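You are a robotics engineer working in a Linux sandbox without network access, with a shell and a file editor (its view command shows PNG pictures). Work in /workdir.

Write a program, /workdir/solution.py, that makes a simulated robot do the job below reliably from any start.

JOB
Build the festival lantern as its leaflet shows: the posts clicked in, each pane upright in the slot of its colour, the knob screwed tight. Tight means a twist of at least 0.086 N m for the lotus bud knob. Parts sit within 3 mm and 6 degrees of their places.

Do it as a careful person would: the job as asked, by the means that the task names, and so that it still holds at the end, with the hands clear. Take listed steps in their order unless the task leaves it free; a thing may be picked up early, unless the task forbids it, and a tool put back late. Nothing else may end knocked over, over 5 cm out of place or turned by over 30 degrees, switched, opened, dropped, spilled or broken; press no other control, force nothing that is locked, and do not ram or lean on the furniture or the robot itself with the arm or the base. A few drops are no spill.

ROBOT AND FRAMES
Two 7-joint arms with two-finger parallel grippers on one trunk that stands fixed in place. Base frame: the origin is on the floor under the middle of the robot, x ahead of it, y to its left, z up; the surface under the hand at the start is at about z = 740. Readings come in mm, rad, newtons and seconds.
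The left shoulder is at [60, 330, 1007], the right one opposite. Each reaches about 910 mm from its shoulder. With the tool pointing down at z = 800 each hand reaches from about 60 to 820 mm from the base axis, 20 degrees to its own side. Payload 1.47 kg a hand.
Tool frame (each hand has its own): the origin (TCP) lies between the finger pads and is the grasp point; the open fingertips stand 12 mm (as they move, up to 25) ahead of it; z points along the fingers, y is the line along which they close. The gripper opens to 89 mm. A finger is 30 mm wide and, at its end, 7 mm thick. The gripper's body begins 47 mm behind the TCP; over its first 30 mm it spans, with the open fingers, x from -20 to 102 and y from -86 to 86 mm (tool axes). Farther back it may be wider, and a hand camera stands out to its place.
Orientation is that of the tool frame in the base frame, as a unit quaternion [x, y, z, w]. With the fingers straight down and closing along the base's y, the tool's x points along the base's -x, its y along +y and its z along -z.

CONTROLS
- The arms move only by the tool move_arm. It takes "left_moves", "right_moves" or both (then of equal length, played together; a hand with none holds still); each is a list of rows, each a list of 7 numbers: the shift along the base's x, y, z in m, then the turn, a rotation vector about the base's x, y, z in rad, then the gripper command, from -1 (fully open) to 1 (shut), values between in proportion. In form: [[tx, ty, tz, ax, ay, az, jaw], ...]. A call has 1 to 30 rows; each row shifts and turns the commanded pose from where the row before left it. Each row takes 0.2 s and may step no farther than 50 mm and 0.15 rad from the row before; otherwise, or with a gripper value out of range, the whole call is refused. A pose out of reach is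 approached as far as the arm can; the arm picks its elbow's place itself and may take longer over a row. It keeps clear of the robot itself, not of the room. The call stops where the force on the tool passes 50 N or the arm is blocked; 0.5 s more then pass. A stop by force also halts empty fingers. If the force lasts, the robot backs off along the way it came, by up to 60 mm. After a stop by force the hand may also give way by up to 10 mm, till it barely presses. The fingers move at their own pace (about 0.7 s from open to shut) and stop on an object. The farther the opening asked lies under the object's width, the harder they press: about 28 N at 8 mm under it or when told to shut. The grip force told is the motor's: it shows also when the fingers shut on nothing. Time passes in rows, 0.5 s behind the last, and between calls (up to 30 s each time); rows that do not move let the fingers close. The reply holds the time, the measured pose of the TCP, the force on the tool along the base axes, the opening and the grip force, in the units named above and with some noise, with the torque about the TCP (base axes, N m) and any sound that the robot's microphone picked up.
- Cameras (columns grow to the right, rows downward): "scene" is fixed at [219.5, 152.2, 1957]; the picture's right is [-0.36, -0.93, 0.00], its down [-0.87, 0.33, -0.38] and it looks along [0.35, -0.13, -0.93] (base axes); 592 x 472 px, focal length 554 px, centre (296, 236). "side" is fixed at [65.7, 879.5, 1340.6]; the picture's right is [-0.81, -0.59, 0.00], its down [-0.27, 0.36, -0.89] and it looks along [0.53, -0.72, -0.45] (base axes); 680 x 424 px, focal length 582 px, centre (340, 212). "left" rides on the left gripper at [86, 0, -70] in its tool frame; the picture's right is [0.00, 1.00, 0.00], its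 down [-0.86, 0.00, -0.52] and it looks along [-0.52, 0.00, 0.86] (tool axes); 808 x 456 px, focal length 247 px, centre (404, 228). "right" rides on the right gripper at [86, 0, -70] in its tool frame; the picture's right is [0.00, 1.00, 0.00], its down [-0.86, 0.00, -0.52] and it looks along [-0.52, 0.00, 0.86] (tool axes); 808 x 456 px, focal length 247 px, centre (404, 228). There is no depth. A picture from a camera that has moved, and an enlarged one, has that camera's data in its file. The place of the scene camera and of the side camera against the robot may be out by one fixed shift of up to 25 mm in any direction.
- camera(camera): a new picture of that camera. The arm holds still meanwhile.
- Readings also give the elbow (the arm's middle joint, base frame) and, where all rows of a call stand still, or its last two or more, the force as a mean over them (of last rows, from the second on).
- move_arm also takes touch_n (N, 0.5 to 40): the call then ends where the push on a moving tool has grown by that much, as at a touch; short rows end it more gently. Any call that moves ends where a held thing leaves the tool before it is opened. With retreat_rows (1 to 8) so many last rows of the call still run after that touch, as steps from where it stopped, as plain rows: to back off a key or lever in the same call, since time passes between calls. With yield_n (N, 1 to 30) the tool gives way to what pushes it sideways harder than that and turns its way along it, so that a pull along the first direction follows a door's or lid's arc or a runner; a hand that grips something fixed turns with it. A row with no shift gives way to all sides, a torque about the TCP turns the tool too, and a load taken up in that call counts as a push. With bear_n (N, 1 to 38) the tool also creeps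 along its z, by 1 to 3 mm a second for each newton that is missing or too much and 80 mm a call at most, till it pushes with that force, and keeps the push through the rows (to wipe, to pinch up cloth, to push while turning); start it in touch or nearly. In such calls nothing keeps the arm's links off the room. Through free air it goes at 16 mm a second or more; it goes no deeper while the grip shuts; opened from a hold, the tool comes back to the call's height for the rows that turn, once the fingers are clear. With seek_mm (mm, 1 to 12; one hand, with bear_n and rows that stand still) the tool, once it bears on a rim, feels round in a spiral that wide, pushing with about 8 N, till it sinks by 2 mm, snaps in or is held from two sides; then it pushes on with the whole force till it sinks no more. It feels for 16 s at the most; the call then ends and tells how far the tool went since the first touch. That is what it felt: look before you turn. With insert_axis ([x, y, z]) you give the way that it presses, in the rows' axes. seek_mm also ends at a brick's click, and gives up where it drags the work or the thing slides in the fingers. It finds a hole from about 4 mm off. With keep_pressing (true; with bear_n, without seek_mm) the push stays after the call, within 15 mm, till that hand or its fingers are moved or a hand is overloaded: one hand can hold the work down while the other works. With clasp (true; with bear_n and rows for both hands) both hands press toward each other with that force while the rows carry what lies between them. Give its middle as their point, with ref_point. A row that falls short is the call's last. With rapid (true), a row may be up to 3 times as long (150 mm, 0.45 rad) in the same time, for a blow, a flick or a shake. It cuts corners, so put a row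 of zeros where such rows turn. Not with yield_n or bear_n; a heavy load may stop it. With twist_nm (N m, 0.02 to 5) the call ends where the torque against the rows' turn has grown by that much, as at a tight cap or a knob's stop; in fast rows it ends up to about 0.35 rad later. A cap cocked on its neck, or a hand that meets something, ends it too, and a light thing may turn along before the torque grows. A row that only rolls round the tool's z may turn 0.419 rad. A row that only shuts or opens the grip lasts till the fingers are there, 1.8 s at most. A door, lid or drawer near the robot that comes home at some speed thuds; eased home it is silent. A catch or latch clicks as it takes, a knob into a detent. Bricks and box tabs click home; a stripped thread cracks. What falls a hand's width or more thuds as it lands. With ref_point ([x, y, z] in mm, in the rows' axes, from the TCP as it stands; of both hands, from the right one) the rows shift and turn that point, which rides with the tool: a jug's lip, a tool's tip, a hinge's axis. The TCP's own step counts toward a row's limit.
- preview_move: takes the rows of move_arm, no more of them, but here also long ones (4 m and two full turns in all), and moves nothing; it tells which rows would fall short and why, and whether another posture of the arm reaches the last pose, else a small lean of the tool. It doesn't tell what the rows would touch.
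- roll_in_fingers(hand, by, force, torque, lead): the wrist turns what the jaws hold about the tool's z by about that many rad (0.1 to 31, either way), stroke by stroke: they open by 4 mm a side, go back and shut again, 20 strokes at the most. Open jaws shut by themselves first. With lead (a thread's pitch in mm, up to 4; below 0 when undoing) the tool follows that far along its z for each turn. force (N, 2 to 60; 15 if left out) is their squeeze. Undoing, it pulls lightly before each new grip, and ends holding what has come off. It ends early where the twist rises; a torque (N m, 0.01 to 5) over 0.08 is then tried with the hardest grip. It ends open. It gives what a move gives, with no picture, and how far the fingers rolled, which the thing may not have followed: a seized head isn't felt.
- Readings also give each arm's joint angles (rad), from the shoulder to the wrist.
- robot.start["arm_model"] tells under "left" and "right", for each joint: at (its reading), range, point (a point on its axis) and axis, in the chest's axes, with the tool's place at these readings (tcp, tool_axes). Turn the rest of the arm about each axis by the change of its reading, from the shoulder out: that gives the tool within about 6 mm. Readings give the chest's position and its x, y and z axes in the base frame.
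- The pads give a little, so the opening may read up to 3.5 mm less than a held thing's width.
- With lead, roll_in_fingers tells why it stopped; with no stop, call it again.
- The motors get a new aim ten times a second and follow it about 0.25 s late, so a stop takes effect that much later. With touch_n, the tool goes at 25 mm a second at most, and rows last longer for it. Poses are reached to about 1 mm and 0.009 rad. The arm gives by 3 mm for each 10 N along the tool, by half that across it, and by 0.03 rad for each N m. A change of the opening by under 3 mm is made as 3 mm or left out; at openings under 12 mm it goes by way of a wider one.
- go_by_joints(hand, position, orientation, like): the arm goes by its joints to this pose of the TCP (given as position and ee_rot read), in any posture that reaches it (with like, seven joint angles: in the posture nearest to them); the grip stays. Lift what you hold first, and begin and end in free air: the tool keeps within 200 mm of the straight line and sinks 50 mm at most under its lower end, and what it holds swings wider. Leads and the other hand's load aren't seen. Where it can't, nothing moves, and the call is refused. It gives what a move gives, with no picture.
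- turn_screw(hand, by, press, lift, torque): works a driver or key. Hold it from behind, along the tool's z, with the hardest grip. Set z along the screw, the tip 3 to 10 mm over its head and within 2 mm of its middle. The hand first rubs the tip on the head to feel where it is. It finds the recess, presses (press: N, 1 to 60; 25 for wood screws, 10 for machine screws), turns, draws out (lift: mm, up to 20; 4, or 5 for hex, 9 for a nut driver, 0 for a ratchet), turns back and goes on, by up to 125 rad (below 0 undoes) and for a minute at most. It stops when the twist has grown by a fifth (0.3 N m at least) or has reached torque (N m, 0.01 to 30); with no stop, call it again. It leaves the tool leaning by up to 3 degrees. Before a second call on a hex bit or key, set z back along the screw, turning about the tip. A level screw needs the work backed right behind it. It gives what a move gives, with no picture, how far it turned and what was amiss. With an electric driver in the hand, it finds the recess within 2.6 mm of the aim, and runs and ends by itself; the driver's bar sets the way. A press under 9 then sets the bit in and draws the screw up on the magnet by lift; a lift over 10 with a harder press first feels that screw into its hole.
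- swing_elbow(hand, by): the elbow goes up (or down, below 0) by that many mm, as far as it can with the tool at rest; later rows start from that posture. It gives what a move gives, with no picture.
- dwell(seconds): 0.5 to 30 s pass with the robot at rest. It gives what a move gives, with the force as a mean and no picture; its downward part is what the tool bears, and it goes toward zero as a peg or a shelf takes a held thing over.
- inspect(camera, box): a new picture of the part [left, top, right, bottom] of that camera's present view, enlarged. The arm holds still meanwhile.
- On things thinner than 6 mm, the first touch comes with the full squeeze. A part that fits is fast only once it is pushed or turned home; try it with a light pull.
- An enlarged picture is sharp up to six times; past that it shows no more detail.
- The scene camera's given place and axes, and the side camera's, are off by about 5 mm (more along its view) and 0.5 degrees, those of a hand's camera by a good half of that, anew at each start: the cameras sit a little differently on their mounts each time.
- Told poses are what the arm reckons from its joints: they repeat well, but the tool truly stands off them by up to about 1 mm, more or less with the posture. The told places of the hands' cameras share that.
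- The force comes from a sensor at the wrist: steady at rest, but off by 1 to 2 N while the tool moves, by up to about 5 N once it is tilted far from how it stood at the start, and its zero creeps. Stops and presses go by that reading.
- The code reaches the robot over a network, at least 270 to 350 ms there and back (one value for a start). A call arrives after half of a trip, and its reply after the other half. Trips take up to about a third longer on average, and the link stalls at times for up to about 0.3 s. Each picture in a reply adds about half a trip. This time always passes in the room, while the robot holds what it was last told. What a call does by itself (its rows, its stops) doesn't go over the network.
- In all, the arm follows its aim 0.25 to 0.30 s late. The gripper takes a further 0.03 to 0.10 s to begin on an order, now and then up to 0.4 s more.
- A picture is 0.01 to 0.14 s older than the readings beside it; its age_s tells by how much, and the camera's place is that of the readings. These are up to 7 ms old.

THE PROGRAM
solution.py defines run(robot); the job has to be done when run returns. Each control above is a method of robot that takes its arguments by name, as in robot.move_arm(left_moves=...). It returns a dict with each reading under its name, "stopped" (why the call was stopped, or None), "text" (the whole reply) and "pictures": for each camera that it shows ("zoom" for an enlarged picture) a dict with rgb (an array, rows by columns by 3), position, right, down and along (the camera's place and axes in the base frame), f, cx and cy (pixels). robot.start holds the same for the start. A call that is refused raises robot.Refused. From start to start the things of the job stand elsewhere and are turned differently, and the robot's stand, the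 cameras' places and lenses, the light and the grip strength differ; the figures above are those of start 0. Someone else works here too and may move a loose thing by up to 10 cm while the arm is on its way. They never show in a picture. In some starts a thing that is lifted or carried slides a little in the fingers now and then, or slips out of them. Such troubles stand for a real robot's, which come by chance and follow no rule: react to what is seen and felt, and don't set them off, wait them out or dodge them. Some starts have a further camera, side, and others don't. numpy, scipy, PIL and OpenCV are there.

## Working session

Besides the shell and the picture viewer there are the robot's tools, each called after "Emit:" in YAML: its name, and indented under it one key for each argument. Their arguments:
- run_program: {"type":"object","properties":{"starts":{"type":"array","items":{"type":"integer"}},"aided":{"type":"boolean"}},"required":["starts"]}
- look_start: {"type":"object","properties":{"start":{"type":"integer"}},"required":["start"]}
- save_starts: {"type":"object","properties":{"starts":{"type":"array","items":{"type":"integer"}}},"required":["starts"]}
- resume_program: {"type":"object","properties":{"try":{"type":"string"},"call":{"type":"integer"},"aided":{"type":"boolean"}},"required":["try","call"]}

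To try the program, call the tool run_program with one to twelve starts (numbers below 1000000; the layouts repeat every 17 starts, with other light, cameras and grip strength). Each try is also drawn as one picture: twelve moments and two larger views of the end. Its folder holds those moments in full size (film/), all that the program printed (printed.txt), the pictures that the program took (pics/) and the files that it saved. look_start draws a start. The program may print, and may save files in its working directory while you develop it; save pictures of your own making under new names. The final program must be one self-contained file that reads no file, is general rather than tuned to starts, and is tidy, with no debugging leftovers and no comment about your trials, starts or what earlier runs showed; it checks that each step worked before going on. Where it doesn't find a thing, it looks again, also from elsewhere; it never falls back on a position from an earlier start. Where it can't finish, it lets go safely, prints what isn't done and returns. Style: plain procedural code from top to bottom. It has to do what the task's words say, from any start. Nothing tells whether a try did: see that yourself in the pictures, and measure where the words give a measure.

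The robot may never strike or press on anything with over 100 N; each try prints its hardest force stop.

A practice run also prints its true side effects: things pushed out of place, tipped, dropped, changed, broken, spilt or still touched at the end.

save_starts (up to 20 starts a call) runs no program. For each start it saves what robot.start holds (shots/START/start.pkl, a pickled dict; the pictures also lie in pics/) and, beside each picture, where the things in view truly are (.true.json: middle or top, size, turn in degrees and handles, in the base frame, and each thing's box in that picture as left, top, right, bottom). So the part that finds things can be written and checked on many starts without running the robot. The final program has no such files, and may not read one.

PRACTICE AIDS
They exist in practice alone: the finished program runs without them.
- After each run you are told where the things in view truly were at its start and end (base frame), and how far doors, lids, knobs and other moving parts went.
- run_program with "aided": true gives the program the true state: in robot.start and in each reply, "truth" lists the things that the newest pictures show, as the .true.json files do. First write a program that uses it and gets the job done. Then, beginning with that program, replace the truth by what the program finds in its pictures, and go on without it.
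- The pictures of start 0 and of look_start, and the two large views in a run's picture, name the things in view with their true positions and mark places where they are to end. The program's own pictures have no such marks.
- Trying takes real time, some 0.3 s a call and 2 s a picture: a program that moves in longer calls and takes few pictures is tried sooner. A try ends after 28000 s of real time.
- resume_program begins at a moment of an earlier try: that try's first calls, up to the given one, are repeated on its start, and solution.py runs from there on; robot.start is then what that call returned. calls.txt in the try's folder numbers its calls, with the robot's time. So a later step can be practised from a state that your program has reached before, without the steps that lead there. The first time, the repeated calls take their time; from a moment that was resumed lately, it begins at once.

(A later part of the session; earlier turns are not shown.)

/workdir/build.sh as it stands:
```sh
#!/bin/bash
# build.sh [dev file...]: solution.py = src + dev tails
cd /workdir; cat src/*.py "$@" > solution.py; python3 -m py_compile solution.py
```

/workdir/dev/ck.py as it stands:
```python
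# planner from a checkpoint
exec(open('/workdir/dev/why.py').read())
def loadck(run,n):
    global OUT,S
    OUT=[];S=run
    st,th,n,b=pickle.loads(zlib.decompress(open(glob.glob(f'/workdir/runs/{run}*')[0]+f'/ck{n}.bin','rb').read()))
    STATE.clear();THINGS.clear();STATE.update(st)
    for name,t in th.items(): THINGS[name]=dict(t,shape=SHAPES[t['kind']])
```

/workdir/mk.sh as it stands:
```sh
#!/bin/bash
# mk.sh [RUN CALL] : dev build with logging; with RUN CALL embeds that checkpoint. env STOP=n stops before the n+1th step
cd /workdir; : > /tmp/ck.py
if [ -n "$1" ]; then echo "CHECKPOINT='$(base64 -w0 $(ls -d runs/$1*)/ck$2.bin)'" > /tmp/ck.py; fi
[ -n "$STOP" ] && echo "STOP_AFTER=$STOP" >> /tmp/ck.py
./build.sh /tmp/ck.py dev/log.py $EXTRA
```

```bash
cd /workdir && cat dev/log.py && cat dev/drop.py && cat /tmp/sum.sh /tmp/seed.py lg.sh
```

```text
# ======== dev tail: logging, overlays, checkpoints
import pickle, zlib, base64, time as _time, traceback, os
np.set_printoptions(suppress=True, precision=1, linewidth=200)
_L = {'f': None, 'd': 0, 'n': 0, 'pic': 0, 'truth': {}, 'brings': 0, 'skip': 0}
CHECKPOINT = globals().get('CHECKPOINT')
def log(*a):
    _L['f'].write(' ' * _L['d'] + ' '.join(str(x) for x in a) + '\n'); _L['f'].flush()
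def _nm(x):
    if isinstance(x, dict):
        if 'name' in x: return x['name']
        if 'camera' in x: return 'view:' + x['camera']
        if 'tilt' in x: return f"grip{x['tilt']}/{x['width']}"
        if 'host' in x: return f"@{x['host']}"
        return '{}'
    if isinstance(x, tuple) and len(x) == 2 and isinstance(x[1], np.ndarray) and x[1].shape == (3, 3): return str(x[0])
    if isinstance(x, (list, tuple)): return '[' + ' '.join(_nm(y) for y in x[:6]) + ']'
    if isinstance(x, float): return f'{x:.2f}'
    if callable(x): return x.__name__
    return str(x)[:40]
class Logged:
    def __init__(s, r): s.r = r; s.start = r.start; s.Refused = r.Refused
    def __getattr__(s, name):
        def call(**k):
            try: rep = getattr(s.r, name)(**k)
            except s.r.Refused as e:
                log('REFUSED', name, e); raise
            _L['n'] += 1
            for t in rep.get('truth') or []: _L['truth'][t['name'] + (str(np.round(np.array(t['centre'][:2]) / 25)) if 'post' in t['name'] else '')] = t
            if name in ('camera', 'inspect'):
                STATE['truth'] = rep.get('truth'); return rep
            h = k.get('hand') or ('left' if 'left_moves' in k else 'right')
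            opt = {a: b for a, b in k.items() if not a.endswith('_moves') and a not in ('hand', 'like', 'position', 'orientation')}
            extra = [l for l in rep['text'].split('\n') if not l.startswith(('left_', 'right_', 'time', 'chest', 'truth', 'left joints', 'right joints'))]
            log(f"#{_L['n']} t{rep['time']:.0f} {name if name != 'move_arm' else ''} {h[0]}{len(k.get(h + '_moves', []))}", opt or '', np.array(rep[h + '_position']), 'F', np.array(rep[h + '_contact_force']), 'T', (np.array(rep[h + '_torque']) * 1000).round().astype(int), 'w', rep[h + '_width'], rep[h + '_grasp_force'], rep['stopped'] or '', ' | '.join(extra)[:700])
            return rep
        return call
def _trace(name):
    f = globals()[name]
    def g(*a, **k):
        log('>', name, *[_nm(x) for x in a]); _L['d'] += 1; t0 = _time.process_time()
        try: r = f(*a, **k)
        finally: _L['d'] -= 1
        dt = _time.process_time() - t0
        log('<', name, _nm(r), f'({dt:.0f}s)' if dt > 2 else ''); return r
    g.__name__ = name; globals()[name] = g
def _overlay(view, things):
    if not things: return np.zeros((9, 9, 3), np.uint8)
    im = np.clip(view['rgb'][:, :, ::-1], 0, 255).astype(np.uint8).copy()
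    P, n = edges_in_sight(view, things, 500)
    for q in project(view, P): cv2.circle(im, tuple((q * 8).round().astype(int).tolist()), 6, (255, 255, 0), -1, cv2.LINE_AA, 3)
    return im
def _pose(t):
    p, a = t['pose']; return f"{t['name']} {p} yaw {heading(a[:, 0]) / DEG:.1f} z {a[:2, 2] / DEG}"
_fit = fit
_photo = photo
def photo(*a):
    v = _photo(*a)
    if v: v['call'] = _L['n']
    return v
def _snap(views, extra):
    st = {k: v for k, v in STATE.items() if k not in ('robot', 'first views', 'truth')}
    th = {n: {k: v for k, v in t.items() if k != 'shape'} for n, t in THINGS.items()}
    vs = [{k: x for k, x in v.items() if k not in ('rgb', 'maps')} for v in views]
    with open('snaps.bin', 'ab') as f: pickle.dump((_L['pic'] + 1, zlib.compress(pickle.dumps((st, th, vs, extra)))), f)
def fit(views, free, *a, **k):
    if _L.get('mute'): return _fit(views, free, *a, **k)
    _snap(views, ([(t['name'], p, w) for t, p, w in free], a))
    before = [t['pose'] for t, _, _ in free]; r = _fit(views, free, *a, **k); ids = []
    for v in views:
        _L['pic'] += 1; ids.append(_L['pic'])
        if v['camera'] in HANDS or _L.get('all'):
            im = _overlay(v, [m for t, _, _ in free for m in family(t)]); cv2.putText(im, f"{_L['pic']} {v['camera']} #{_L['n']}", (5, 20), 0, .7, (0, 255, 255), 2)
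            cv2.imwrite(f"f{_L['pic']:04d}.jpg", im, [1, 88])
    for (t, _, _), b in list(zip(free, before))[:2]:
        e = evidence([t], views)
        log('fit', ids, views[0]['camera'], _pose(t), 'moved', t['pose'][0] - b[0], f'{norm(turn_of(t["pose"][1] @ b[1].T)) / DEG:.1f}deg ev {e[0]:.2f} {e[1]:.2f} {e[2]}')
    return r
_sight = sight_base
def sight_base(c):
    _L['mute'] = 1; r = _sight(c); _L['mute'] = 0
    for v, seen, w in r: log('sight', c, _pose({'name': 'base', 'pose': compose(v['told'], seen)}))
    return r
_solve = solve_mounts
def solve_mounts(s):
    r = _solve(s); log('solved', _pose(THINGS['base']))
    for v, seen, w in s: log('  resid', v['camera'], _pose({'name': '', 'pose': compose(compose(v['told'], STATE['mounts'][v['camera']]), seen)}))
    return r
def _save(tag):
    st = {k: v for k, v in STATE.items() if k not in ('robot', 'first views', 'truth')}
    st['first views'] = {c: dict(v, rgb=np.zeros(v['rgb'].shape, np.uint8), maps={}) for c, v in STATE['first views'].items()}
    th = {n: {k: v for k, v in t.items() if k != 'shape'} for n, t in THINGS.items()}
    open(f"ck{_L['n']}.bin", 'wb').write(zlib.compress(pickle.dumps((st, th, _L['n'], _L['brings'])), 9)); log('CHECKPOINT', _L['n'], tag)
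def _step(name):
    f = globals()[name]
    def g(*a, **k):
        if _L['d']: return f(*a, **k)
        if _L['brings'] < _L['skip']:
            _L['brings'] += 1; return True
        _save(name + ' ' + ' '.join(_nm(x) for x in a[:1])); _L['brings'] += 1
        if _L['brings'] > globals().get('STOP_AFTER', 99): raise SystemExit
        t0 = STATE['time']; n0 = _L['n']; r = f(*a, **k)
        print(name if name != 'bring' else '', *[_nm(x) for x in a[:1]], 'ok' if r else 'FAILED', f"#{n0}-{_L['n']} {STATE['time'] - t0:.0f}s", end='; '); return r
    globals()[name] = g
for _n in 'shove plan_shove survey find_lost calibrate read_colours bring slide_base stand_knob plan_move plan_slide take grasp look_at find_again find travel put look_at_joint watch insert enter straighten put_back lower press screw release stand_free set_panes_upright fit_seated find_seated let_go check_seat take_hold look_over_panes find_fallen find_rolled look_round pass_over plan_passing lay_down join unscrew panes_stand open_lantern drag'.split() + globals().get('MORE', []):
    if _n in globals(): _trace(_n)
for _n in ('survey', 'set_panes_upright', 'bring', 'slide_base', 'stand_knob', 'set_pane', 'panes_stand'): _step(_n)
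_run = run; _stock = take_stock; _build = build
def build():
    try: return _build()
    except Exception: print(traceback.format_exc()[-700:]); log(traceback.format_exc()); raise
_ps = panes_stand
def panes_stand():
    r = _ps(); print('leans', [round(lean_of(p) / DEG, 1) for p in of_kind('pane')]); return r
def take_stock(robot):
    if not CHECKPOINT: return _stock(robot)
    st, th, n, b = pickle.loads(zlib.decompress(base64.b64decode(CHECKPOINT)))
    draw_shapes(); STATE.update(st); STATE['robot'] = robot; _L['n'] = n; _L['skip'] = b
    for name, t in th.items(): THINGS[name] = dict({'stations': []}, **t, shape=SHAPES[t['kind']])
    globals()['go_by_joints'] = lambda *a, _g=go_by_joints: _L['brings'] < b or _g(*a)
def run(robot):
    _L['f'] = open('log.txt', 'w'); t0 = _time.process_time()
    try: _run(Logged(robot))
    except SystemExit: pass
    except Exception: print(traceback.format_exc()[-900:]); log(traceback.format_exc())
    for t in THINGS.values(): log('END', _pose(t), t['host'], t['lost'], t['colour'])
    for c, m in STATE['mounts'].items(): log('mount', c, m[0], turn_of(m[1]) / DEG)
    print(f"cpu {_time.process_time() - t0:.0f}s calls {_L['n']} time {STATE['time']:.0f}")

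# ======== dev: drop things on purpose to practise the recovery (aided runs give the truth)
_D = {}
_KIND = {'lamp': 'lamp', 'drum': 'drum', 'post': 'post', 'pane': 'pane', 'knob': 'knob', 'frame': 'frame', 'roof': 'roof'}
def _truth(thing):
    seen = {}
    for c in fixed_cameras():
        for t in STATE['robot'].camera(camera=c).get('truth') or []: seen[(t['name'], tuple(np.round(t['centre'])))] = t
    key = thing['colour'] if thing['kind'] == 'pane' else thing['kind']
    return [f"{t['name']} {t['centre']} yaw {t['yaw']} tilt {t['tilt']}" for t in seen.values() if thing['kind'] in t['name'] and (thing['kind'] != 'post' or abs(t['centre'][2] - 813) > 2.5 and abs(t['centre'][2] - 826) > 1.5) and (thing['kind'] != 'pane' or t['tilt'] > 9 or t['centre'][2] < 802)]
_play = play
def play(hand, poses, **options):
    if not _D:
        g = _D['rng'] = np.random.default_rng(int(STATE['first views']['scene']['told'][0][0] * 100) % 9999 + globals().get('DROP_SEED', 0))
        _D['left'] = {k: g.random() < p for k, p in globals().get('DROP_P', {'lamp': .6, 'drum': .6, 'knob': .4, 'frame': .3, 'roof': .3}).items()}
        _D['left'].update({f'post {k}': True for k in g.permutation(6)[:globals().get('DROP_POSTS', 2)] + 1}); _D['left'].update({f'pane {k}': True for k in g.permutation(6)[:globals().get('DROP_PANES', 3)] + 1})
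    held = riders(hand)
    if not (held and len(poses) >= 7 and not options and _D['left'].get(held[0]['name'])): return _play(hand, poses, **options)
    thing = held[0]; _D['left'][thing['name']] = False; k = int(_D['rng'].integers(1, min(len(poses) - 4, 12)))
    jaw = lambda w: float(np.clip(1 - 2 * w / OPEN, -1, 1)); rows = []
    for i, (position, axes) in enumerate(poses[:k + 3]):
        aim = STATE['aim'][hand]
        rows.append([*((position - aim[0]) / 1000).tolist(), *turn_of(axes @ aim[1].T).round(6).tolist(), jaw(STATE['opening'][hand] if i < k else thing['grip']['width'] + 14)]); STATE['aim'][hand] = position, axes
    note(STATE['robot'].move_arm(**{hand + '_moves': rows})); STATE['robot'].dwell(seconds=1.5); _play(hand, [STATE['aim'][hand]])
    STATE['stopped'] = 'the held thing left the tool'; _D['last'] = thing['name']
    log('DROP', thing['name'], 'at', middle_of(thing), 'TRUTH', _truth(thing)); print(f"DROP {thing['name']}", end=' ')
    return False
_ff = find_fallen
def find_fallen(thing, *a):
    r = _ff(thing, *a); log('FOUND', r, thing['name'], middle_of(thing), 'z', thing['pose'][1][:, 2] * 100, thing['host'], 'askew', is_askew(thing), 'TRUTH', _truth(thing)); return r
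def _lenient(name):
    f = globals()[name]
    def g(thing, *a):
        top = not _L['d']; r = f(thing, *a)
        if top and not r and thing['kind'] in ('post', 'pane'):
            if thing['host'] in HANDS: lay_down(thing)
            set_pose(thing, (vec(2000, 0, 740), LEVEL)); thing.update(host='base' if thing['kind'] == 'post' else 'nowhere', lost=False, kind='gone'); return True
        return r
    globals()[name] = g
_lenient('bring'); _lenient('set_pane')
#!/bin/bash
# run a b
W=170 /workdir/lg.sh $1 $2 $3 | grep "DROP\|FOUND\|^< \(plan_move\|plan_shove\|grasp False\|take False\|pass_over\|put \|lay_down\|release\|bring\|plan_passing None\|look_at False\)\|STOP.*pass" | sed 's/ T \[[^]]*\]//; s/\.[0-9]*//g; s/lantern //g; s/askew/a/; s/TRUTH/T/; s/^< //; s/ ([0-9]*s)//' | cut -c1-${C:-120} | uniq -c | sed 's/^ *1 //; s/^ *//' | tr '\n' ';'; echo
DROP_SEED=2
DROP_P={'lamp':.25,'drum':.25,'knob':.25,'frame':.15,'roof':.15}
#!/bin/bash
# lg.sh RUN FROM TO : compact log between call numbers
awk -v a=$2 -v b=$3 'match($0,/#[0-9]+ t/){n=substr($0,RSTART+1,RLENGTH-3)+0} n>b{exit} n>=a' /workdir/runs/$1*/log.txt | grep -v "travel\|fit \[[0-9]*\] scene\|^ *[<>] find_lost\|^ *> \(find_again\|let_go\|plan_move\|take\|look_at\)\|^ *< \(find_again\|let_go\) True" | sed 's/stopped in row \([0-9]*\)[^:]*: \(.\{30\}\).*/STOP\1 \2/; s/{.touch_n.: \([0-9]*\)}/T\1/; s/^ *//; s/  */ /g; s/\[ /[/g' | cut -c1-${W:-125}
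```

```bash
cd /workdir && sed -i "s/for _n in 'shove plan_shove survey/for _n in 'fetch plan_fetch draw_out pick_up stays_put shove plan_shove survey/" dev/log.py && sed -i 's/plan_move\\|plan_shove/plan_move\\|plan_fetch\\|plan_shove/' /tmp/sum.sh && ./build.sh && export OMP_NUM_THREADS=1 OPENBLAS_NUM_THREADS=1 && cat dev/fake.py | head -80; (time python3 dev/fake.py '[0]' 1) 2>&1 | tail -8
```

```text
# kinematic dry run with perfect sight: tests planning and routes only
exec(open('/workdir/dev/off.py').read())
KN={0:(404,46),1:(769,64),2:(503,155),3:(787,76),4:(498,35),5:(740,246),6:(761,66),7:(495,305),8:(521,356),9:(503,175),10:(731,213),11:(435,167),12:(513,253),13:(493,366),14:(760,120),15:(398,99),16:(432,358)}
LF={0:(807,307),1:(942,194),2:(835,289),3:(923,257),4:(952,304),5:(967,237),6:(961,314),7:(933,261),8:(914,358),9:(890,289),10:(935,335),11:(928,360),12:(951,296),13:(944,306),14:(919,258),15:(838,362),16:(936,328)}
class Fake:
    Refused=ValueError
    def __init__(s,d): s.start=d; s.t=0; s.want={}
    def read(s,h,pose):
        j,st=postures(h,[pose]); w=STATE['opening'][h]; g=s.want.get(h)
        held=g is not None and w<g['width']
        return {h+'_position':pose[0].tolist(),h+'_ee_rot':Rotation.from_matrix(pose[1]).as_quat().tolist(),h+'_joint angles':j[0].tolist(),h+'_width':g['width'] if held else w,h+'_grasp_force':25*held,h+'_contact_force':[0,0,0],'stopped':None,'text':'snap twist'}
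    def move_arm(s,**k):
        h='left' if 'left_moves' in k else 'right'; rows=np.array(k[h+'_moves']); s.t+=.2*len(rows)+.85
        assert norm(rows[:,:3]).max()<.05 and norm(rows[:,3:6]).max()<.15,(norm(rows[:,:3]).max(),norm(rows[:,3:6]).max())
        return s.read(h,STATE['aim'][h])
    def go_by_joints(s,hand,position,orientation,like): return s.read(hand,(vec(*position),Rotation.from_quat(orientation).as_matrix()))
    def roll_in_fingers(s,hand,**k): return s.read(hand,STATE['aim'][hand])
def survey():
    list_things(); T=truth(S); g=np.random.default_rng(SEED); J=lambda: g.uniform(-JIT,JIT,2)
    N={'lantern base':'base','lantern lamp':'lamp','shadow drum':'drum','top frame':'frame','lantern roof':'roof'}
    P=pickle.load(open('data/layouts.pkl','rb'))[S]
    for k,(x,y,a) in P.items(): set_pose(THINGS[k],(vec(x,y,TABLE),spin(a*DEG)))
    r=resting_poses('knob')[0]; place_middle(THINGS['knob'],(r[0],spin(g.uniform(0,6.28))@r[1]),KN[S]); place_middle(THINGS['leaflet'],(vec(0,0,TABLE),LEVEL),LF[S])
    for t in THINGS.values(): t['lost']=False
    ps=sorted(of_kind('pane'),key=lambda p:p['pose'][0][0])
    for p,c in zip(ps,'green orange red blue purple yellow'.split()): p['colour']=c
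    STATE['slots']=dict(zip(PANE_ORDER,SLOTS[::-1])); return True
def refresh(*a): pass
def look_at(*a): return True
def look_at_joint(*a): return True
def photo(*a): return None
def look_over_panes(): return True
def panes_stand(): return True
def stand_free(*a): pass
def fit_seated(t,st,v):
    set_pose(t,(seat_pose(st)[0],t['pose'][1])); t.update(host=st['host'],station=st,lost=False); return True
def screw(*a): return True
def lower(thing,station):
    h=thing['host']; go(h,shifted(tool_pose(h),-height_over(thing,station)*UP)); return True
def insert(thing,station,angle): go(thing['host'],tool_over(thing,station,angle,0)); return True
_w=watch
def watch(*a):
    ok=_w(*a)
    if not ok: OUT.append('NOWATCH')
    elif os.environ.get('WV'): OUT.append(str(np.round(tool_pose(a[0])[0]-seat_pose(a[2])[0]).astype(int).tolist()).replace(' ','')+'%.1f'%STATE[a[0]+'_joint angles'][1])
    return ok
def press(*a): return True
def find_missing():
    l=[t['name'] for t in THINGS.values() if t['lost']]
    if l: OUT.append('LOST'+str(l)); return False
    return True
def check_seat(t,st): return fit_seated(t,st,None)
_g=grasp
def grasp(thing,hand,grip,angle):
    STATE['robot'].want[hand]=grip; ok=_g(thing,hand,grip,angle)
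    OUT.append(f"{thing['name'].replace(' ','')[:5] if thing['kind'] not in('post','pane') else thing['kind'][:2]}{hand[0].upper()}{grip['tilt']}{'e' if grip['width']==59 else ''}{'' if ok else '!'}"); return ok
_t=travel
def travel(h,g):
    ok=_t(h,g)
    if not ok: OUT.append('NOROUTE')
    return ok
JIT=0;SEED=0
if __name__=='__main__':
  for S in eval(sys.argv[1]):
    SEED=S+100*int(sys.argv[2]); OUT=[]; t0=time.time(); R=Fake(pickle.load(open(f'shots/{S}/start.pkl','rb'))); take_stock(R)
    for h in HANDS: go_by_joints(h,parking_pose(h))
    u=build(); print(S,f'{time.time()-t0:.0f}s sim{R.t:.0f}',u or 'OK',THINGS['base']['pose'][0][:2].round(),' '.join(OUT),flush=True)
0 23s sim552 OK [500. -10.] knobR60 lampL45 drumR50 baseL45 poL0 poL0 poL0 poL0 poL0 poL0 paR0 paR0 paR0 paR20e paR0 paR0 paR20e paR0 frameL0 roofR0 knobR0

real	0m24.073s
user	0m23.979s
sys	0m0.076s
```

```bash
cd /workdir && cat src/80_handle.py
```

```text
# ---------------------------------------------------------------- taking things

def find_again(root, hand, view):
    """Fits a loose thing in a close view; if it is not there, looks for it round about."""
    if view is not None:
        there = settle_on(root, view, [root["pose"]], 10, 0.08)
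        if there and evidence(firm_family(root), [view])[0] > 0.75 or settle_anyhow(root, view):
            return True
    for camera in (hand, *fixed_cameras()):
        if find(root, photo(camera), middle_of(root), 150):
            return True
    for member in family(root):
        member["lost"] = True
    return False


def look_at(thing, hand):
    """Measures a thing from the hand that waits by it. False if it is no longer about there."""
    root, before = root_of(thing), middle_of(thing)
    view = photo(hand, room_round([thing], 20 if root is thing else 45))
    if thing["host"] in HANDS:
        return view is not None and fit_held(thing, [view, photo(thing["host"])], [], 2)
    if view and is_askew(thing):
        fit([view], [afloat(thing, 1.5)])
    elif not find_again(root, hand, view) or view is None:
        return False
    if norm(middle_of(thing) - before) > 12:
        return False
    for rider in riders(root["name"]):
        if rider["kind"] == thing["kind"] and norm(rider["pose"][0] - thing["pose"][0]) < 45:
            find_lean(rider, [view])
    if root is not thing:
        fit([view], [in_holder(thing)], (3, 2, 1.5, 1.0, 0.7))
    elif thing["kind"] == "pane" and not is_askew(thing):
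        tell_top(thing, [view])
    if not borne_out([thing], [view]):
        thing.update(host=None, lost=True)
    level_out(root)
    return not thing["lost"]


def centred(pose, thing, grip):
    """A thing's pose in the tool frame after the fingers have shut on it."""
    point = carry(pose, carry(grip["pose"], vec(0, 0, 12)))
    closing = pose[1] @ grip["pose"][1][:, 1]
    if thing["kind"] in ("pane", "base"):
        rotation = align(closing, vec(0, 1, 0))
    else:
        rotation = align(pose[1][:, 2], unit(pose[1][:, 2] * (1, 0, 1)))
    return shifted(pivoted(pose, rotation, point), -point[1] * vec(0, 1, 0))


def let_go(hand, opening):
    """Opens the fingers and draws them back."""
    for thing in riders(hand):
        thing["host"] = None
    set_opening(hand, opening)
    return go(hand, backed(tool_pose(hand)))


def grasp(thing, hand, grip, angle):
    """Goes to a thing, looks at it and shuts the fingers on it. False if they hold nothing."""
    on_thing = compose((vec(0, 0, 0), spin(angle)), grip["pose"])
    STATE["opening"][hand] = grip["opening"]
    if not ((thing["host"] in HANDS or park(other_hand(hand)))
            and travel(hand, backed(compose(thing["pose"], on_thing)))
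            and not thing["lost"] and look_at(thing, hand)):
        return False
    tool = compose(thing["pose"], on_thing)
    if off_goal(hand, backed(tool)) > 25 \
            or hand_gap(obstacles(hand, family(thing)), tool, grip["opening"]) < 0.7:
        return False
    free = force_on(hand)
    if go_exactly(hand, backed(tool, BACK - 5), 1.5) and go(hand, tool, touch_n=5) \
            and go_exactly(hand, tool, touch_n=5) and norm(force_on(hand) - free) < 4:
        set_opening(hand, max(grip["width"] - (5 if thing["kind"] == "drum" else 9), 0))
        if is_gripped(hand, grip):
            planned = thing["pose"][0], thing["pose"][1] @ spin(angle)
            in_hand = centred(compose(invert(tool_pose(hand)), planned), thing, grip)
            thing.update({"host": hand, "lost": False, "grip": grip,
                          "in hand": (in_hand[0], in_hand[1] @ spin(-angle))})
            return True
    let_go(hand, grip["opening"])
    return False


def stays_put(root, hand):
    """Whether a hand's camera shows that a holder has not come up with what was drawn out of it."""
    view = photo(hand, room_round([root], 20))
    return view is None or settle_on(root, view, [root["pose"]], 5, 0.05) and matches(root, [view])


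def draw_out(thing, holder, rise):
    """Draws the held thing up out of its seat. One that leans there would jam, so it is first
    righted by half."""
    hand, (foot, axes) = thing["host"], thing["pose"]
    free = force_on(hand)
    if lean_of(thing) > 2 * DEG:
        righting = align(axes[:, 2], unit(axes[:, 2] + UP))
        go(hand, pivoted(tool_pose(hand), righting, foot), touch_n=6)
    return (go(hand, shifted(tool_pose(hand), rise * UP), touch_n=6)
            and ((free - force_on(hand))[2] < 0.8 or stays_put(root_of(holder), hand)))


def pick_up(thing):
    """Draws the held thing out from under anything and up, till it and the hand are free."""
    hand, width = thing["host"], thing["grip"]["width"]
    start, tree = STATE["aim"][hand], obstacles(hand, family(thing))
    shift = next((shift for shift in ways_out(thing) if not shift.any() or all(
        hand_gap(tree, shifted(start, share * shift + 2 * UP), width) > 2
        for share in (0.25, 0.5, 0.75, 1))), 0 * UP)
    load = skin_of([thing]) + shift
    rise = next((rise for rise in range(12, 200, 10) if load_gap(tree, load + rise * UP) > 8
                 and hand_gap(tree, shifted(start, shift + rise * UP), width) > 8), 200)
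    poses = straight(start, shifted(start, shift + 2 * UP), 5) if shift.any() else []
    return play(hand, poses, touch_n=6) and go(hand, shifted(tool_pose(hand), rise * UP), touch_n=6)


def take(thing, hand, grip, angle):
    """Grasps a thing and draws it free. Where that fails, it is left as it was."""
    host, rise = thing["host"], rise_of(thing)
    if not grasp(thing, hand, grip, angle):
        return False
    start = STATE["aim"][hand]
    if not (draw_out(thing, THINGS[host], rise) if host else pick_up(thing)) \
            and thing["host"] == hand:
        play(hand, straight(STATE["aim"][hand], start, 5), touch_n=8)
        let_go(hand, grip["opening"])
        thing.update(host=host, lost=host is None)
    return thing["host"] == hand


def fetch(thing):
    """Pinches a fallen thing anyhow and lays it where there is room. False without such a grip."""
    plan = plan_fetch(thing)
    if plan is None:
        return False
    thing["failures"].append(None)
    if take(thing, *plan, 0.0):
        lay_down(thing)
    return True


def shove(thing):
    """Pushes a fallen thing along with the shut fingers, to where it is easier to take."""
    plan = plan_shove(thing)
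    if plan is None:
        return
    hand, tool, shift = plan
    STATE["opening"][hand] = 0
    if not (park(other_hand(hand)) and travel(hand, backed(tool))):
        return
    if go_exactly(hand, backed(tool, 15)) and go(hand, tool, touch_n=4):
        play(hand, straight(STATE["aim"][hand], shifted(STATE["aim"][hand], shift), 5), touch_n=4)
        set_pose(thing, shifted(thing["pose"], (tool_pose(hand)[0] - tool[0]) * (0.8, 0.8, 0)))
    go(hand, backed(tool_pose(hand)))
    thing["lost"] = True


def pass_over(thing, station):
    """Passes the held thing from hand to hand till it is held by a grip that serves at a station."""
    tried = []
    for _ in range(5):
        giver, held, plan = thing["host"], thing["grip"], plan_passing(thing, station, tried)
        if plan is None:
            return False
        (meeting, grip, angle), taker = plan, other_hand(giver)
        tried.append(meeting)
        if park(taker) and travel(giver, meeting) and thing["host"] == giver \
                and grasp(thing, taker, grip, angle):
            let_go(giver, held["opening"])
            park(giver)
        if thing["host"] not in HANDS:
            return False
        if thing["host"] == taker and grip["places"] and abs(grip["tilt"]) <= station["steepest"]:
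            return True
    return False


def lay_down(thing):
    """Lowers the held thing onto a free part of the table, turned so that it has least far to
    fall, and lets go."""
    hand, shape, ranked = thing["host"], thing["shape"], []
    park(other_hand(hand))
    for spot in free_spots(hand, thing):
        for lean, roll in grid((0, 0.3, 0.6, 0.9), span(2.4, 0.4)):
            axes = tool_axes(heading(spot - shoulder(hand)[:2]), lean) @ spin(roll)
            pose = compose((0 * UP, axes), thing["in hand"])
            tips, body = table_gaps((TABLE * UP, axes), STATE[hand + "_width"])
            low = min(carry(pose, shape["skin"])[:, 2].min(), tips, body - 10)
            x, y, z = carry(pose, shape["middle"])
            fall = TABLE + z - low - carry(at_rest(thing, pose), shape["middle"])[2]
            ranked.append((fall + 2 * abs(roll) + 4 * lean,
                           (vec(*spot, TABLE + 25) - (x, y, low), axes)))
    for _, tool in sorted(ranked, key=lambda pair: pair[0]):
        if thing["host"] != hand or travel(hand, tool):
            break
    if thing["host"] == hand:
        aim = STATE["aim"][hand]
        play(hand, straight(aim, (vec(*aim[0][:2], TABLE + 10), aim[1]), 10), touch_n=3)
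        let_go(hand, min(thing["grip"]["opening"] + 10, OPEN))
    thing["lost"] = True


# ---------------------------------------------------------------- watching a joint

def height_over(thing, station):
    return thing["pose"][0][2] - seat_pose(station)[0][2]


def joint_of(station):
    """Points that enclose the place where a thing meets its seat."""
    reach = (-station["size"], station["size"])
    return seat_pose(station)[0] + grid(reach, reach, (-8, 8)) + station["mouth"] * UP


def watch(hand, thing, station):
    """Takes the free hand to where its camera best shows the held thing go into its seat.

    The holding hand's camera can't tell well how the thing lies between the pads."""
    seat, held = seat_pose(station)[0], tool_pose(thing["host"])
    cloud, height = obstacles(hand).data, height_over(thing, station)
    tree = cKDTree(np.vstack([cloud, cloud - height * UP, cloud + BACK * UP]))
    skin = skin_of([thing])
    skin = np.r_[skin[thinned(len(skin), 30)], joint_of(station) + height * UP]
    lens, others, ranked = lens_of(hand), known_things(family(thing)), []
    for pose, awkward in viewpoints(hand, seat, tree, (230, 320), (930, 1020, 1110), (0.45, 0.85)):
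        view = lens_at(lens, pose)
        seen = in_sight(view, np.r_[skin, skin - height * UP], others).reshape(2, -1).mean(1)
        ray = middle_of(thing) - height * UP - view["told"][0]
        merit = seen[0] * (0.3 + seen[1]) * (0.4 + abs(unit(ray) @ held[1][:, 1]))
        if seen[0] > 0.4:
            tried = sum(norm(pose[0] - spot) < 120 for spot in station["poor views"])
            ranked.append((norm(ray) / 1500 + 0.4 * awkward + 0.5 * tried - merit, pose))
    return go_and_look(hand, ranked, tree)


def in_fingers(thing, play):
    """A held thing, free to slide and turn on the pads, as fit takes it."""
    twist = 3 if thing["kind"] in ("frame", "roof") else 1
    return thing, pivot_of(thing), freedom(play * vec(1.5, 0.3, 1.5), play * vec(0.5, 2.5, twist),
                                           tool_pose(thing["host"])[1])


def find_twist(thing, views):
    """Turns a six-sided thing that is held by its hub as the views show it best."""
    if thing["shape"]["fold"] == 6:
        turns = np.outer(span(30 * DEG, DEG), thing["pose"][1][:, 2])
        scores = sum(sweep(thing, view, np.zeros((1, 3)), turns, 2.0, 150, 250) for view in views)
        set_pose(thing, pivoted(thing["pose"], turn(turns[scores.argmax()]), pivot_of(thing)))


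def fit_held(thing, views, roots, sideways):
    """Fits a held thing along with things on the table. False if the views don't bear it out.

    The last so many views show it from the side; only they can tell if it slid in the fingers."""
    start, fits = thing["pose"], []
    for slid in (False, True) if sideways else (False,):
        set_pose(thing, start)
        if slid:
            find_twist(thing, views)
            search(thing, views[-sideways:], 28, 0.6)
        fit(views, [in_fingers(thing, 1.0 if sideways else 0.1)]
            + [resting(root, 2.0) for root in roots])
        fits.append((merit_of(thing, views) - 0.03 * slid, [view["error"] for view in views],
                     [member["pose"] for member in (thing, *roots)]))
    _, errors, poses = max(fits, key=lambda row: row[0])
    for view, error in zip(views, errors):
        view["error"] = error
    for member, pose in zip((thing, *roots), poses):
        set_pose(member, pose)
    if not matches(thing, views):
        set_pose(thing, start)
        return False
    sunk = start[0][2] - thing["pose"][0][2]
    common = sum(TABLE - root["pose"][0][2] for root in roots)
    set_pose(thing, shifted(thing["pose"], (sunk if abs(sunk - common) < 1.2 else common) * UP))
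    thing["in hand"] = compose(invert(tool_pose(thing["host"])), thing["pose"])
    return True


def look_at_joint(thing, station, watchers):
    """Measures the held thing and what it goes into, in the same pictures. False if either is
    not as it should be."""
    hand, root = thing["host"], root_of(THINGS[station["host"]])
    own = [view for view in (photo(hand), photo(hand, joint_of(station))) if view]
    across = [photo(camera, np.r_[room_round([thing], 35), joint_of(station)])
              for camera in watchers]
    views = own + [view for view in across if view]
    set_pose(root, at_rest(root, root["pose"]))
    start = root["pose"]
    held = fit_held(thing, views, [root], len(views) - len(own))
    if watchers and not matches(root, views):
        set_pose(root, start)
        search(root, views, 8, 0.05)
        held = fit_held(thing, views, [root], len(views) - len(own))
    pose, stands = root["pose"], matches(root, views)
    if not stands:
        stands = find_again(root, hand, None) and norm(root["pose"][0] - pose[0]) < 1.5
        if stands:
            set_pose(root, pose)
    level_out(root)
    return held and stands


def matches(thing, views):
    """Whether each view that shows enough of a thing has its edges where they should be."""
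    found = [evidence(firm_family(thing), [view]) for view in views]
    return all(count < 40 or edges > 0.6 for edges, _, count in found)


# ---------------------------------------------------------------- joining things

def tool_over(thing, station, angle, height):
    """The tool's pose that has the held thing so high over its seat."""
    position, axes = seat_pose(station)
    return compose((position + height * UP, axes @ spin(angle)), invert(thing["in hand"]))


def off_line(thing, station, goal):
    """How far aside the held thing's joint is from where it would be with the tool at the goal."""
    joint = seat_pose(station)[0] + (height_over(thing, station) + station["foot"]) * UP
    change = compose(goal, invert(tool_pose(thing["host"])))
    twist = abs(turn_of(change[1])[2]) * station["size"] if thing["shape"]["fold"] else 0
    return norm((carry(change, joint) - joint)[:2]) + 0.5 * twist


def enter(thing, station, angle, aside, free):
    """Eases the held thing into the mouth of its seat in small steps, each of which also
    corrects it sideways. False if it meets the rim."""
    hand, entry, height = thing["host"], station["entry"], height_over(thing, station)
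    for step in range(20):
        goal = shifted(tool_over(thing, station, angle, height), aside)
        waiting = 0.6 < height - entry < 3.2 and step < 10 and off_line(thing, station, goal) > 0.35
        down = 0.3 if waiting else min(2.0, max(1.3, height - entry - 2.5))
        go(hand, shifted(eased(hand, goal), -down * UP))
        if thing["host"] != hand:
            return False
        height = height_over(thing, station)
        if height < max(entry - 3, station["short"]) or (force_on(hand) - free)[2] > 2.5:
            break
    return height < max(entry - 2, station["short"])


def lower(thing, station):
    """Lowers the held thing till it meets something, and harder if it sticks on the way in.
    False if it does not get to its seat."""
    hand = thing["host"]
    for push in (3, 5, 8):
        drop, aim = height_over(thing, station) + 8, STATE["aim"][hand]
        play(hand, straight(aim, shifted(aim, -drop * UP), 2.0), touch_n=push)
        if thing["host"] != hand or height_over(thing, station) < station["short"]:
            return thing["host"] == hand
    return False


def insert(thing, station, angle):
    """Brings the held thing down from over its seat and in. Where it meets the rim, it is
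    lifted and tried a little aside, best the way that the rim pushed it."""
    hand, aside = thing["host"], 0 * UP
    go_exactly(hand, tool_over(thing, station, angle, height_over(thing, station)), 1.5)
    free = force_on(hand)
    if not (go(hand, tool_over(thing, station, angle, station["entry"] + 7), touch_n=5)
            and thing["host"] == hand and look_at_joint(thing, station, [])):
        return False
    for guess in ring_of(1.0, 0, 5)[[0, 2, 4, 1, 3]]:
        if enter(thing, station, angle, aside, free):
            return lower(thing, station)
        push = (force_on(hand) - free) * (1, 1, 0)
        aside = aside + 0.8 * unit(push) if norm(push) > 1 else seat_pose(station)[1] @ guess
        go(hand, shifted(tool_pose(hand), 4 * UP))
        if thing["host"] != hand or norm(force_on(hand) - free) > 3:
            break
    return False


def join(thing, station, angle, watchers):
    """Measures the held thing over its seat and lowers it in. The knob goes only a little way
    down its stud, so it is looked at once more."""
    seat = seat_pose(station)[0]
    if not (look_at_joint(thing, station, watchers) and norm(seat_pose(station)[0] - seat) < 12
            and insert(thing, station, angle)):
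        return False
    return thing["kind"] != "knob" or (look_at_joint(thing, station, watchers)
                                       and height_over(thing, station) < station["short"])


def put(thing, station, angle):
    """Carries the held thing to a station and lowers it in. It is still held when this ends."""
    hand = thing["host"]
    for _ in range(3):
        grip = dict(thing["grip"], pose=invert(thing["in hand"]))
        cost, better = best_stance(hand, obstacles(hand, family(thing), parked=True), thing,
                                   seat_pose(station), station["rise"], grip)
        angle = better if cost < math.inf else angle
        if not (park(other_hand(hand)) and thing["host"] == hand
                and travel(hand, tool_over(thing, station, angle, station["rise"]))
                and thing["host"] == hand):
            return False
        if station["host"] is None:
            return lower(thing, station)
        watcher = other_hand(hand)
        watchers = [watcher] if watch(watcher, thing, station) else fixed_cameras()
        if thing["host"] == hand and join(thing, station, angle, watchers):
            return True
        if thing["host"] != hand:
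            return False
        station["poor views"].append(tool_pose(watcher)[0])
        go(hand, shifted(tool_pose(hand),
                         max(station["rise"] - height_over(thing, station), 0) * UP))
        if thing["host"] != hand or THINGS[station["host"]]["lost"]:
            return False
    return False


def press(post, station):
    """Pushes the held post straight down, a little harder each time, till it clicks."""
    hand = post["host"]
    (position, axes), aim, free = tool_pose(hand), STATE["aim"][hand], force_on(hand)[2]
    clicked = False
    for _ in range(25):
        push = force_on(hand)[2] - free
        if clicked or push > 45.5 or post["host"] != hand:
            break
        down = min(4.0, (47 - push) / 1.5)
        moved = go(hand, (vec(*position[:2], tool_pose(hand)[0][2] - down), axes))
        clicked = "snap" in STATE["text"] or "click" in STATE["text"]
        if not moved:
            return clicked
    play(hand, straight(STATE["aim"][hand], (vec(*aim[0][:2], tool_pose(hand)[0][2]), aim[1])))
    return clicked


def check_seat(thing, station):
    """Whether the hands' cameras show a thing at a station, where one of the hands just had it."""
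    hands = sorted(HANDS, key=lambda hand: norm(tool_pose(hand)[0] - middle_of(thing)))
    views = [view for view in (photo(hand, room_round([thing], 45)) for hand in hands) if view]
    return fit_seated(thing, station, views)


def roll(hand, by):
    """Rolls the knob along its thread by so many rad, or till it resists; then True."""
    note(STATE["robot"].roll_in_fingers(hand=hand, by=by, force=15, torque=TWIST if by > 0 else 1,
                                        lead=math.copysign(1, by)))
    STATE["aim"][hand] = tool_pose(hand)
    return "torque asked" in str(STATE["stopped"])


def screw(knob, station):
    """Turns the held knob down its thread till it is tight on the roof. After a short first
    stroke the hand lets go and sets itself true to the knob."""
    hand = knob["host"]
    by, over_knob = 0.8, tool_pose(hand)[0][2] - knob["pose"][0][2]
    for _ in range(9):
        tight = roll(hand, by) and by > 0
        set_opening(hand, knob["grip"]["opening"])
        if not check_seat(knob, station):
            return False
        if tight and height_over(knob, station) < 2:
            return True
        by, axes = -min(by / 2, 7) if tight else 20, tool_pose(hand)[1]
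        go_exactly(hand, (knob["pose"][0] + over_knob * UP, align(axes[:, 2], -UP) @ axes),
                   touch_n=5)
    return False


def stand_free(pane, hand):
    """Opens the fingers round a pane, at first only a little. It has play in its slot and may
    tip; then it is taken again and set down a little to the other side."""
    home, aside = tool_pose(hand), 0.0
    across = home[1][:, 1]
    for tries_left in range(11, -1, -1):
        for opening in (10.5, 17):
            STATE["opening"][hand] = opening
            stand_still(hand, 6)
        views = [photo(hand, room_round([pane], 10))]
        find_lean(pane, views)
        fit(views, [in_holder(pane)])
        lean = pane["pose"][1][:, 2] @ across
        if abs(lean) < 1.4 * DEG or not tries_left:
            break
        aside = np.clip(aside - math.copysign(0.3, lean), -0.6, 0.6)
        set_opening(hand, 0)
        for rise in (2.0, -0.3):
            go(hand, shifted(home, aside * across + rise * UP))


def is_at(thing, station):
    return not thing["lost"] and thing["station"] is station and thing["host"] == station["host"]


def sits_at(thing, station):
    """Whether a thing is known to sit right in a station's seat; a pane may yet lean there."""
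    off = norm(thing["pose"][0] - seat_pose(station)[0])
    return is_at(thing, station) and (off < 4 if thing["kind"] == "pane"
                                      else off < 2.5 and lean_of(thing) < 4.5 * DEG)


def take_hold(thing, station):
    """Grasps a thing where it is, by a grip that suits its station. Gives the hand, or None."""
    here = make_station(None, thing["pose"], 0, 0, 0, steepest=station["steepest"])
    cost, *hop = best_hop(thing, here, here, {}, grips_of(thing["kind"]))
    if cost == math.inf:
        return None
    if grasp(thing, *hop[:3]):
        return hop[0]
    thing["failures"].append((hop[0], hop[1]["cost"]))
    return None


def release(thing, station, hand):
    """Lets go of a thing at its station and checks with both cameras that it sits right."""
    thing.update(host=station["host"], station=station, lost=False)
    if thing["kind"] == "pane" and station["host"] == "base":
        stand_free(thing, hand)
    let_go(hand, max(thing["grip"]["opening"], STATE["opening"][hand]))
    if station["host"] is None:
        set_pose(thing, at_rest(thing, thing["pose"]))
        return look_at(thing, hand) and is_upright(thing["pose"]) == is_upright(station["seat"])
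    return check_seat(thing, station) and sits_at(thing, station)


def straighten(pane):
    """Takes a pane that leans against a rail of its slot and sets it upright."""
    hand = take_hold(pane, pane["station"])
    if hand:
        foot, axes = pane["pose"]
        go_exactly(hand, pivoted(tool_pose(hand), align(axes[:, 2], UP), foot), touch_n=8)
        release(pane, pane["station"], hand)
```

```bash
cd /workdir && ./mk.sh && tail -3 solution.py
```

```text
    for t in THINGS.values(): log('END', _pose(t), t['host'], t['lost'], t['colour'])
    for c, m in STATE['mounts'].items(): log('mount', c, m[0], turn_of(m[1]) / DEG)
    print(f"cpu {_time.process_time() - t0:.0f}s calls {_L['n']} time {STATE['time']:.0f}")
```

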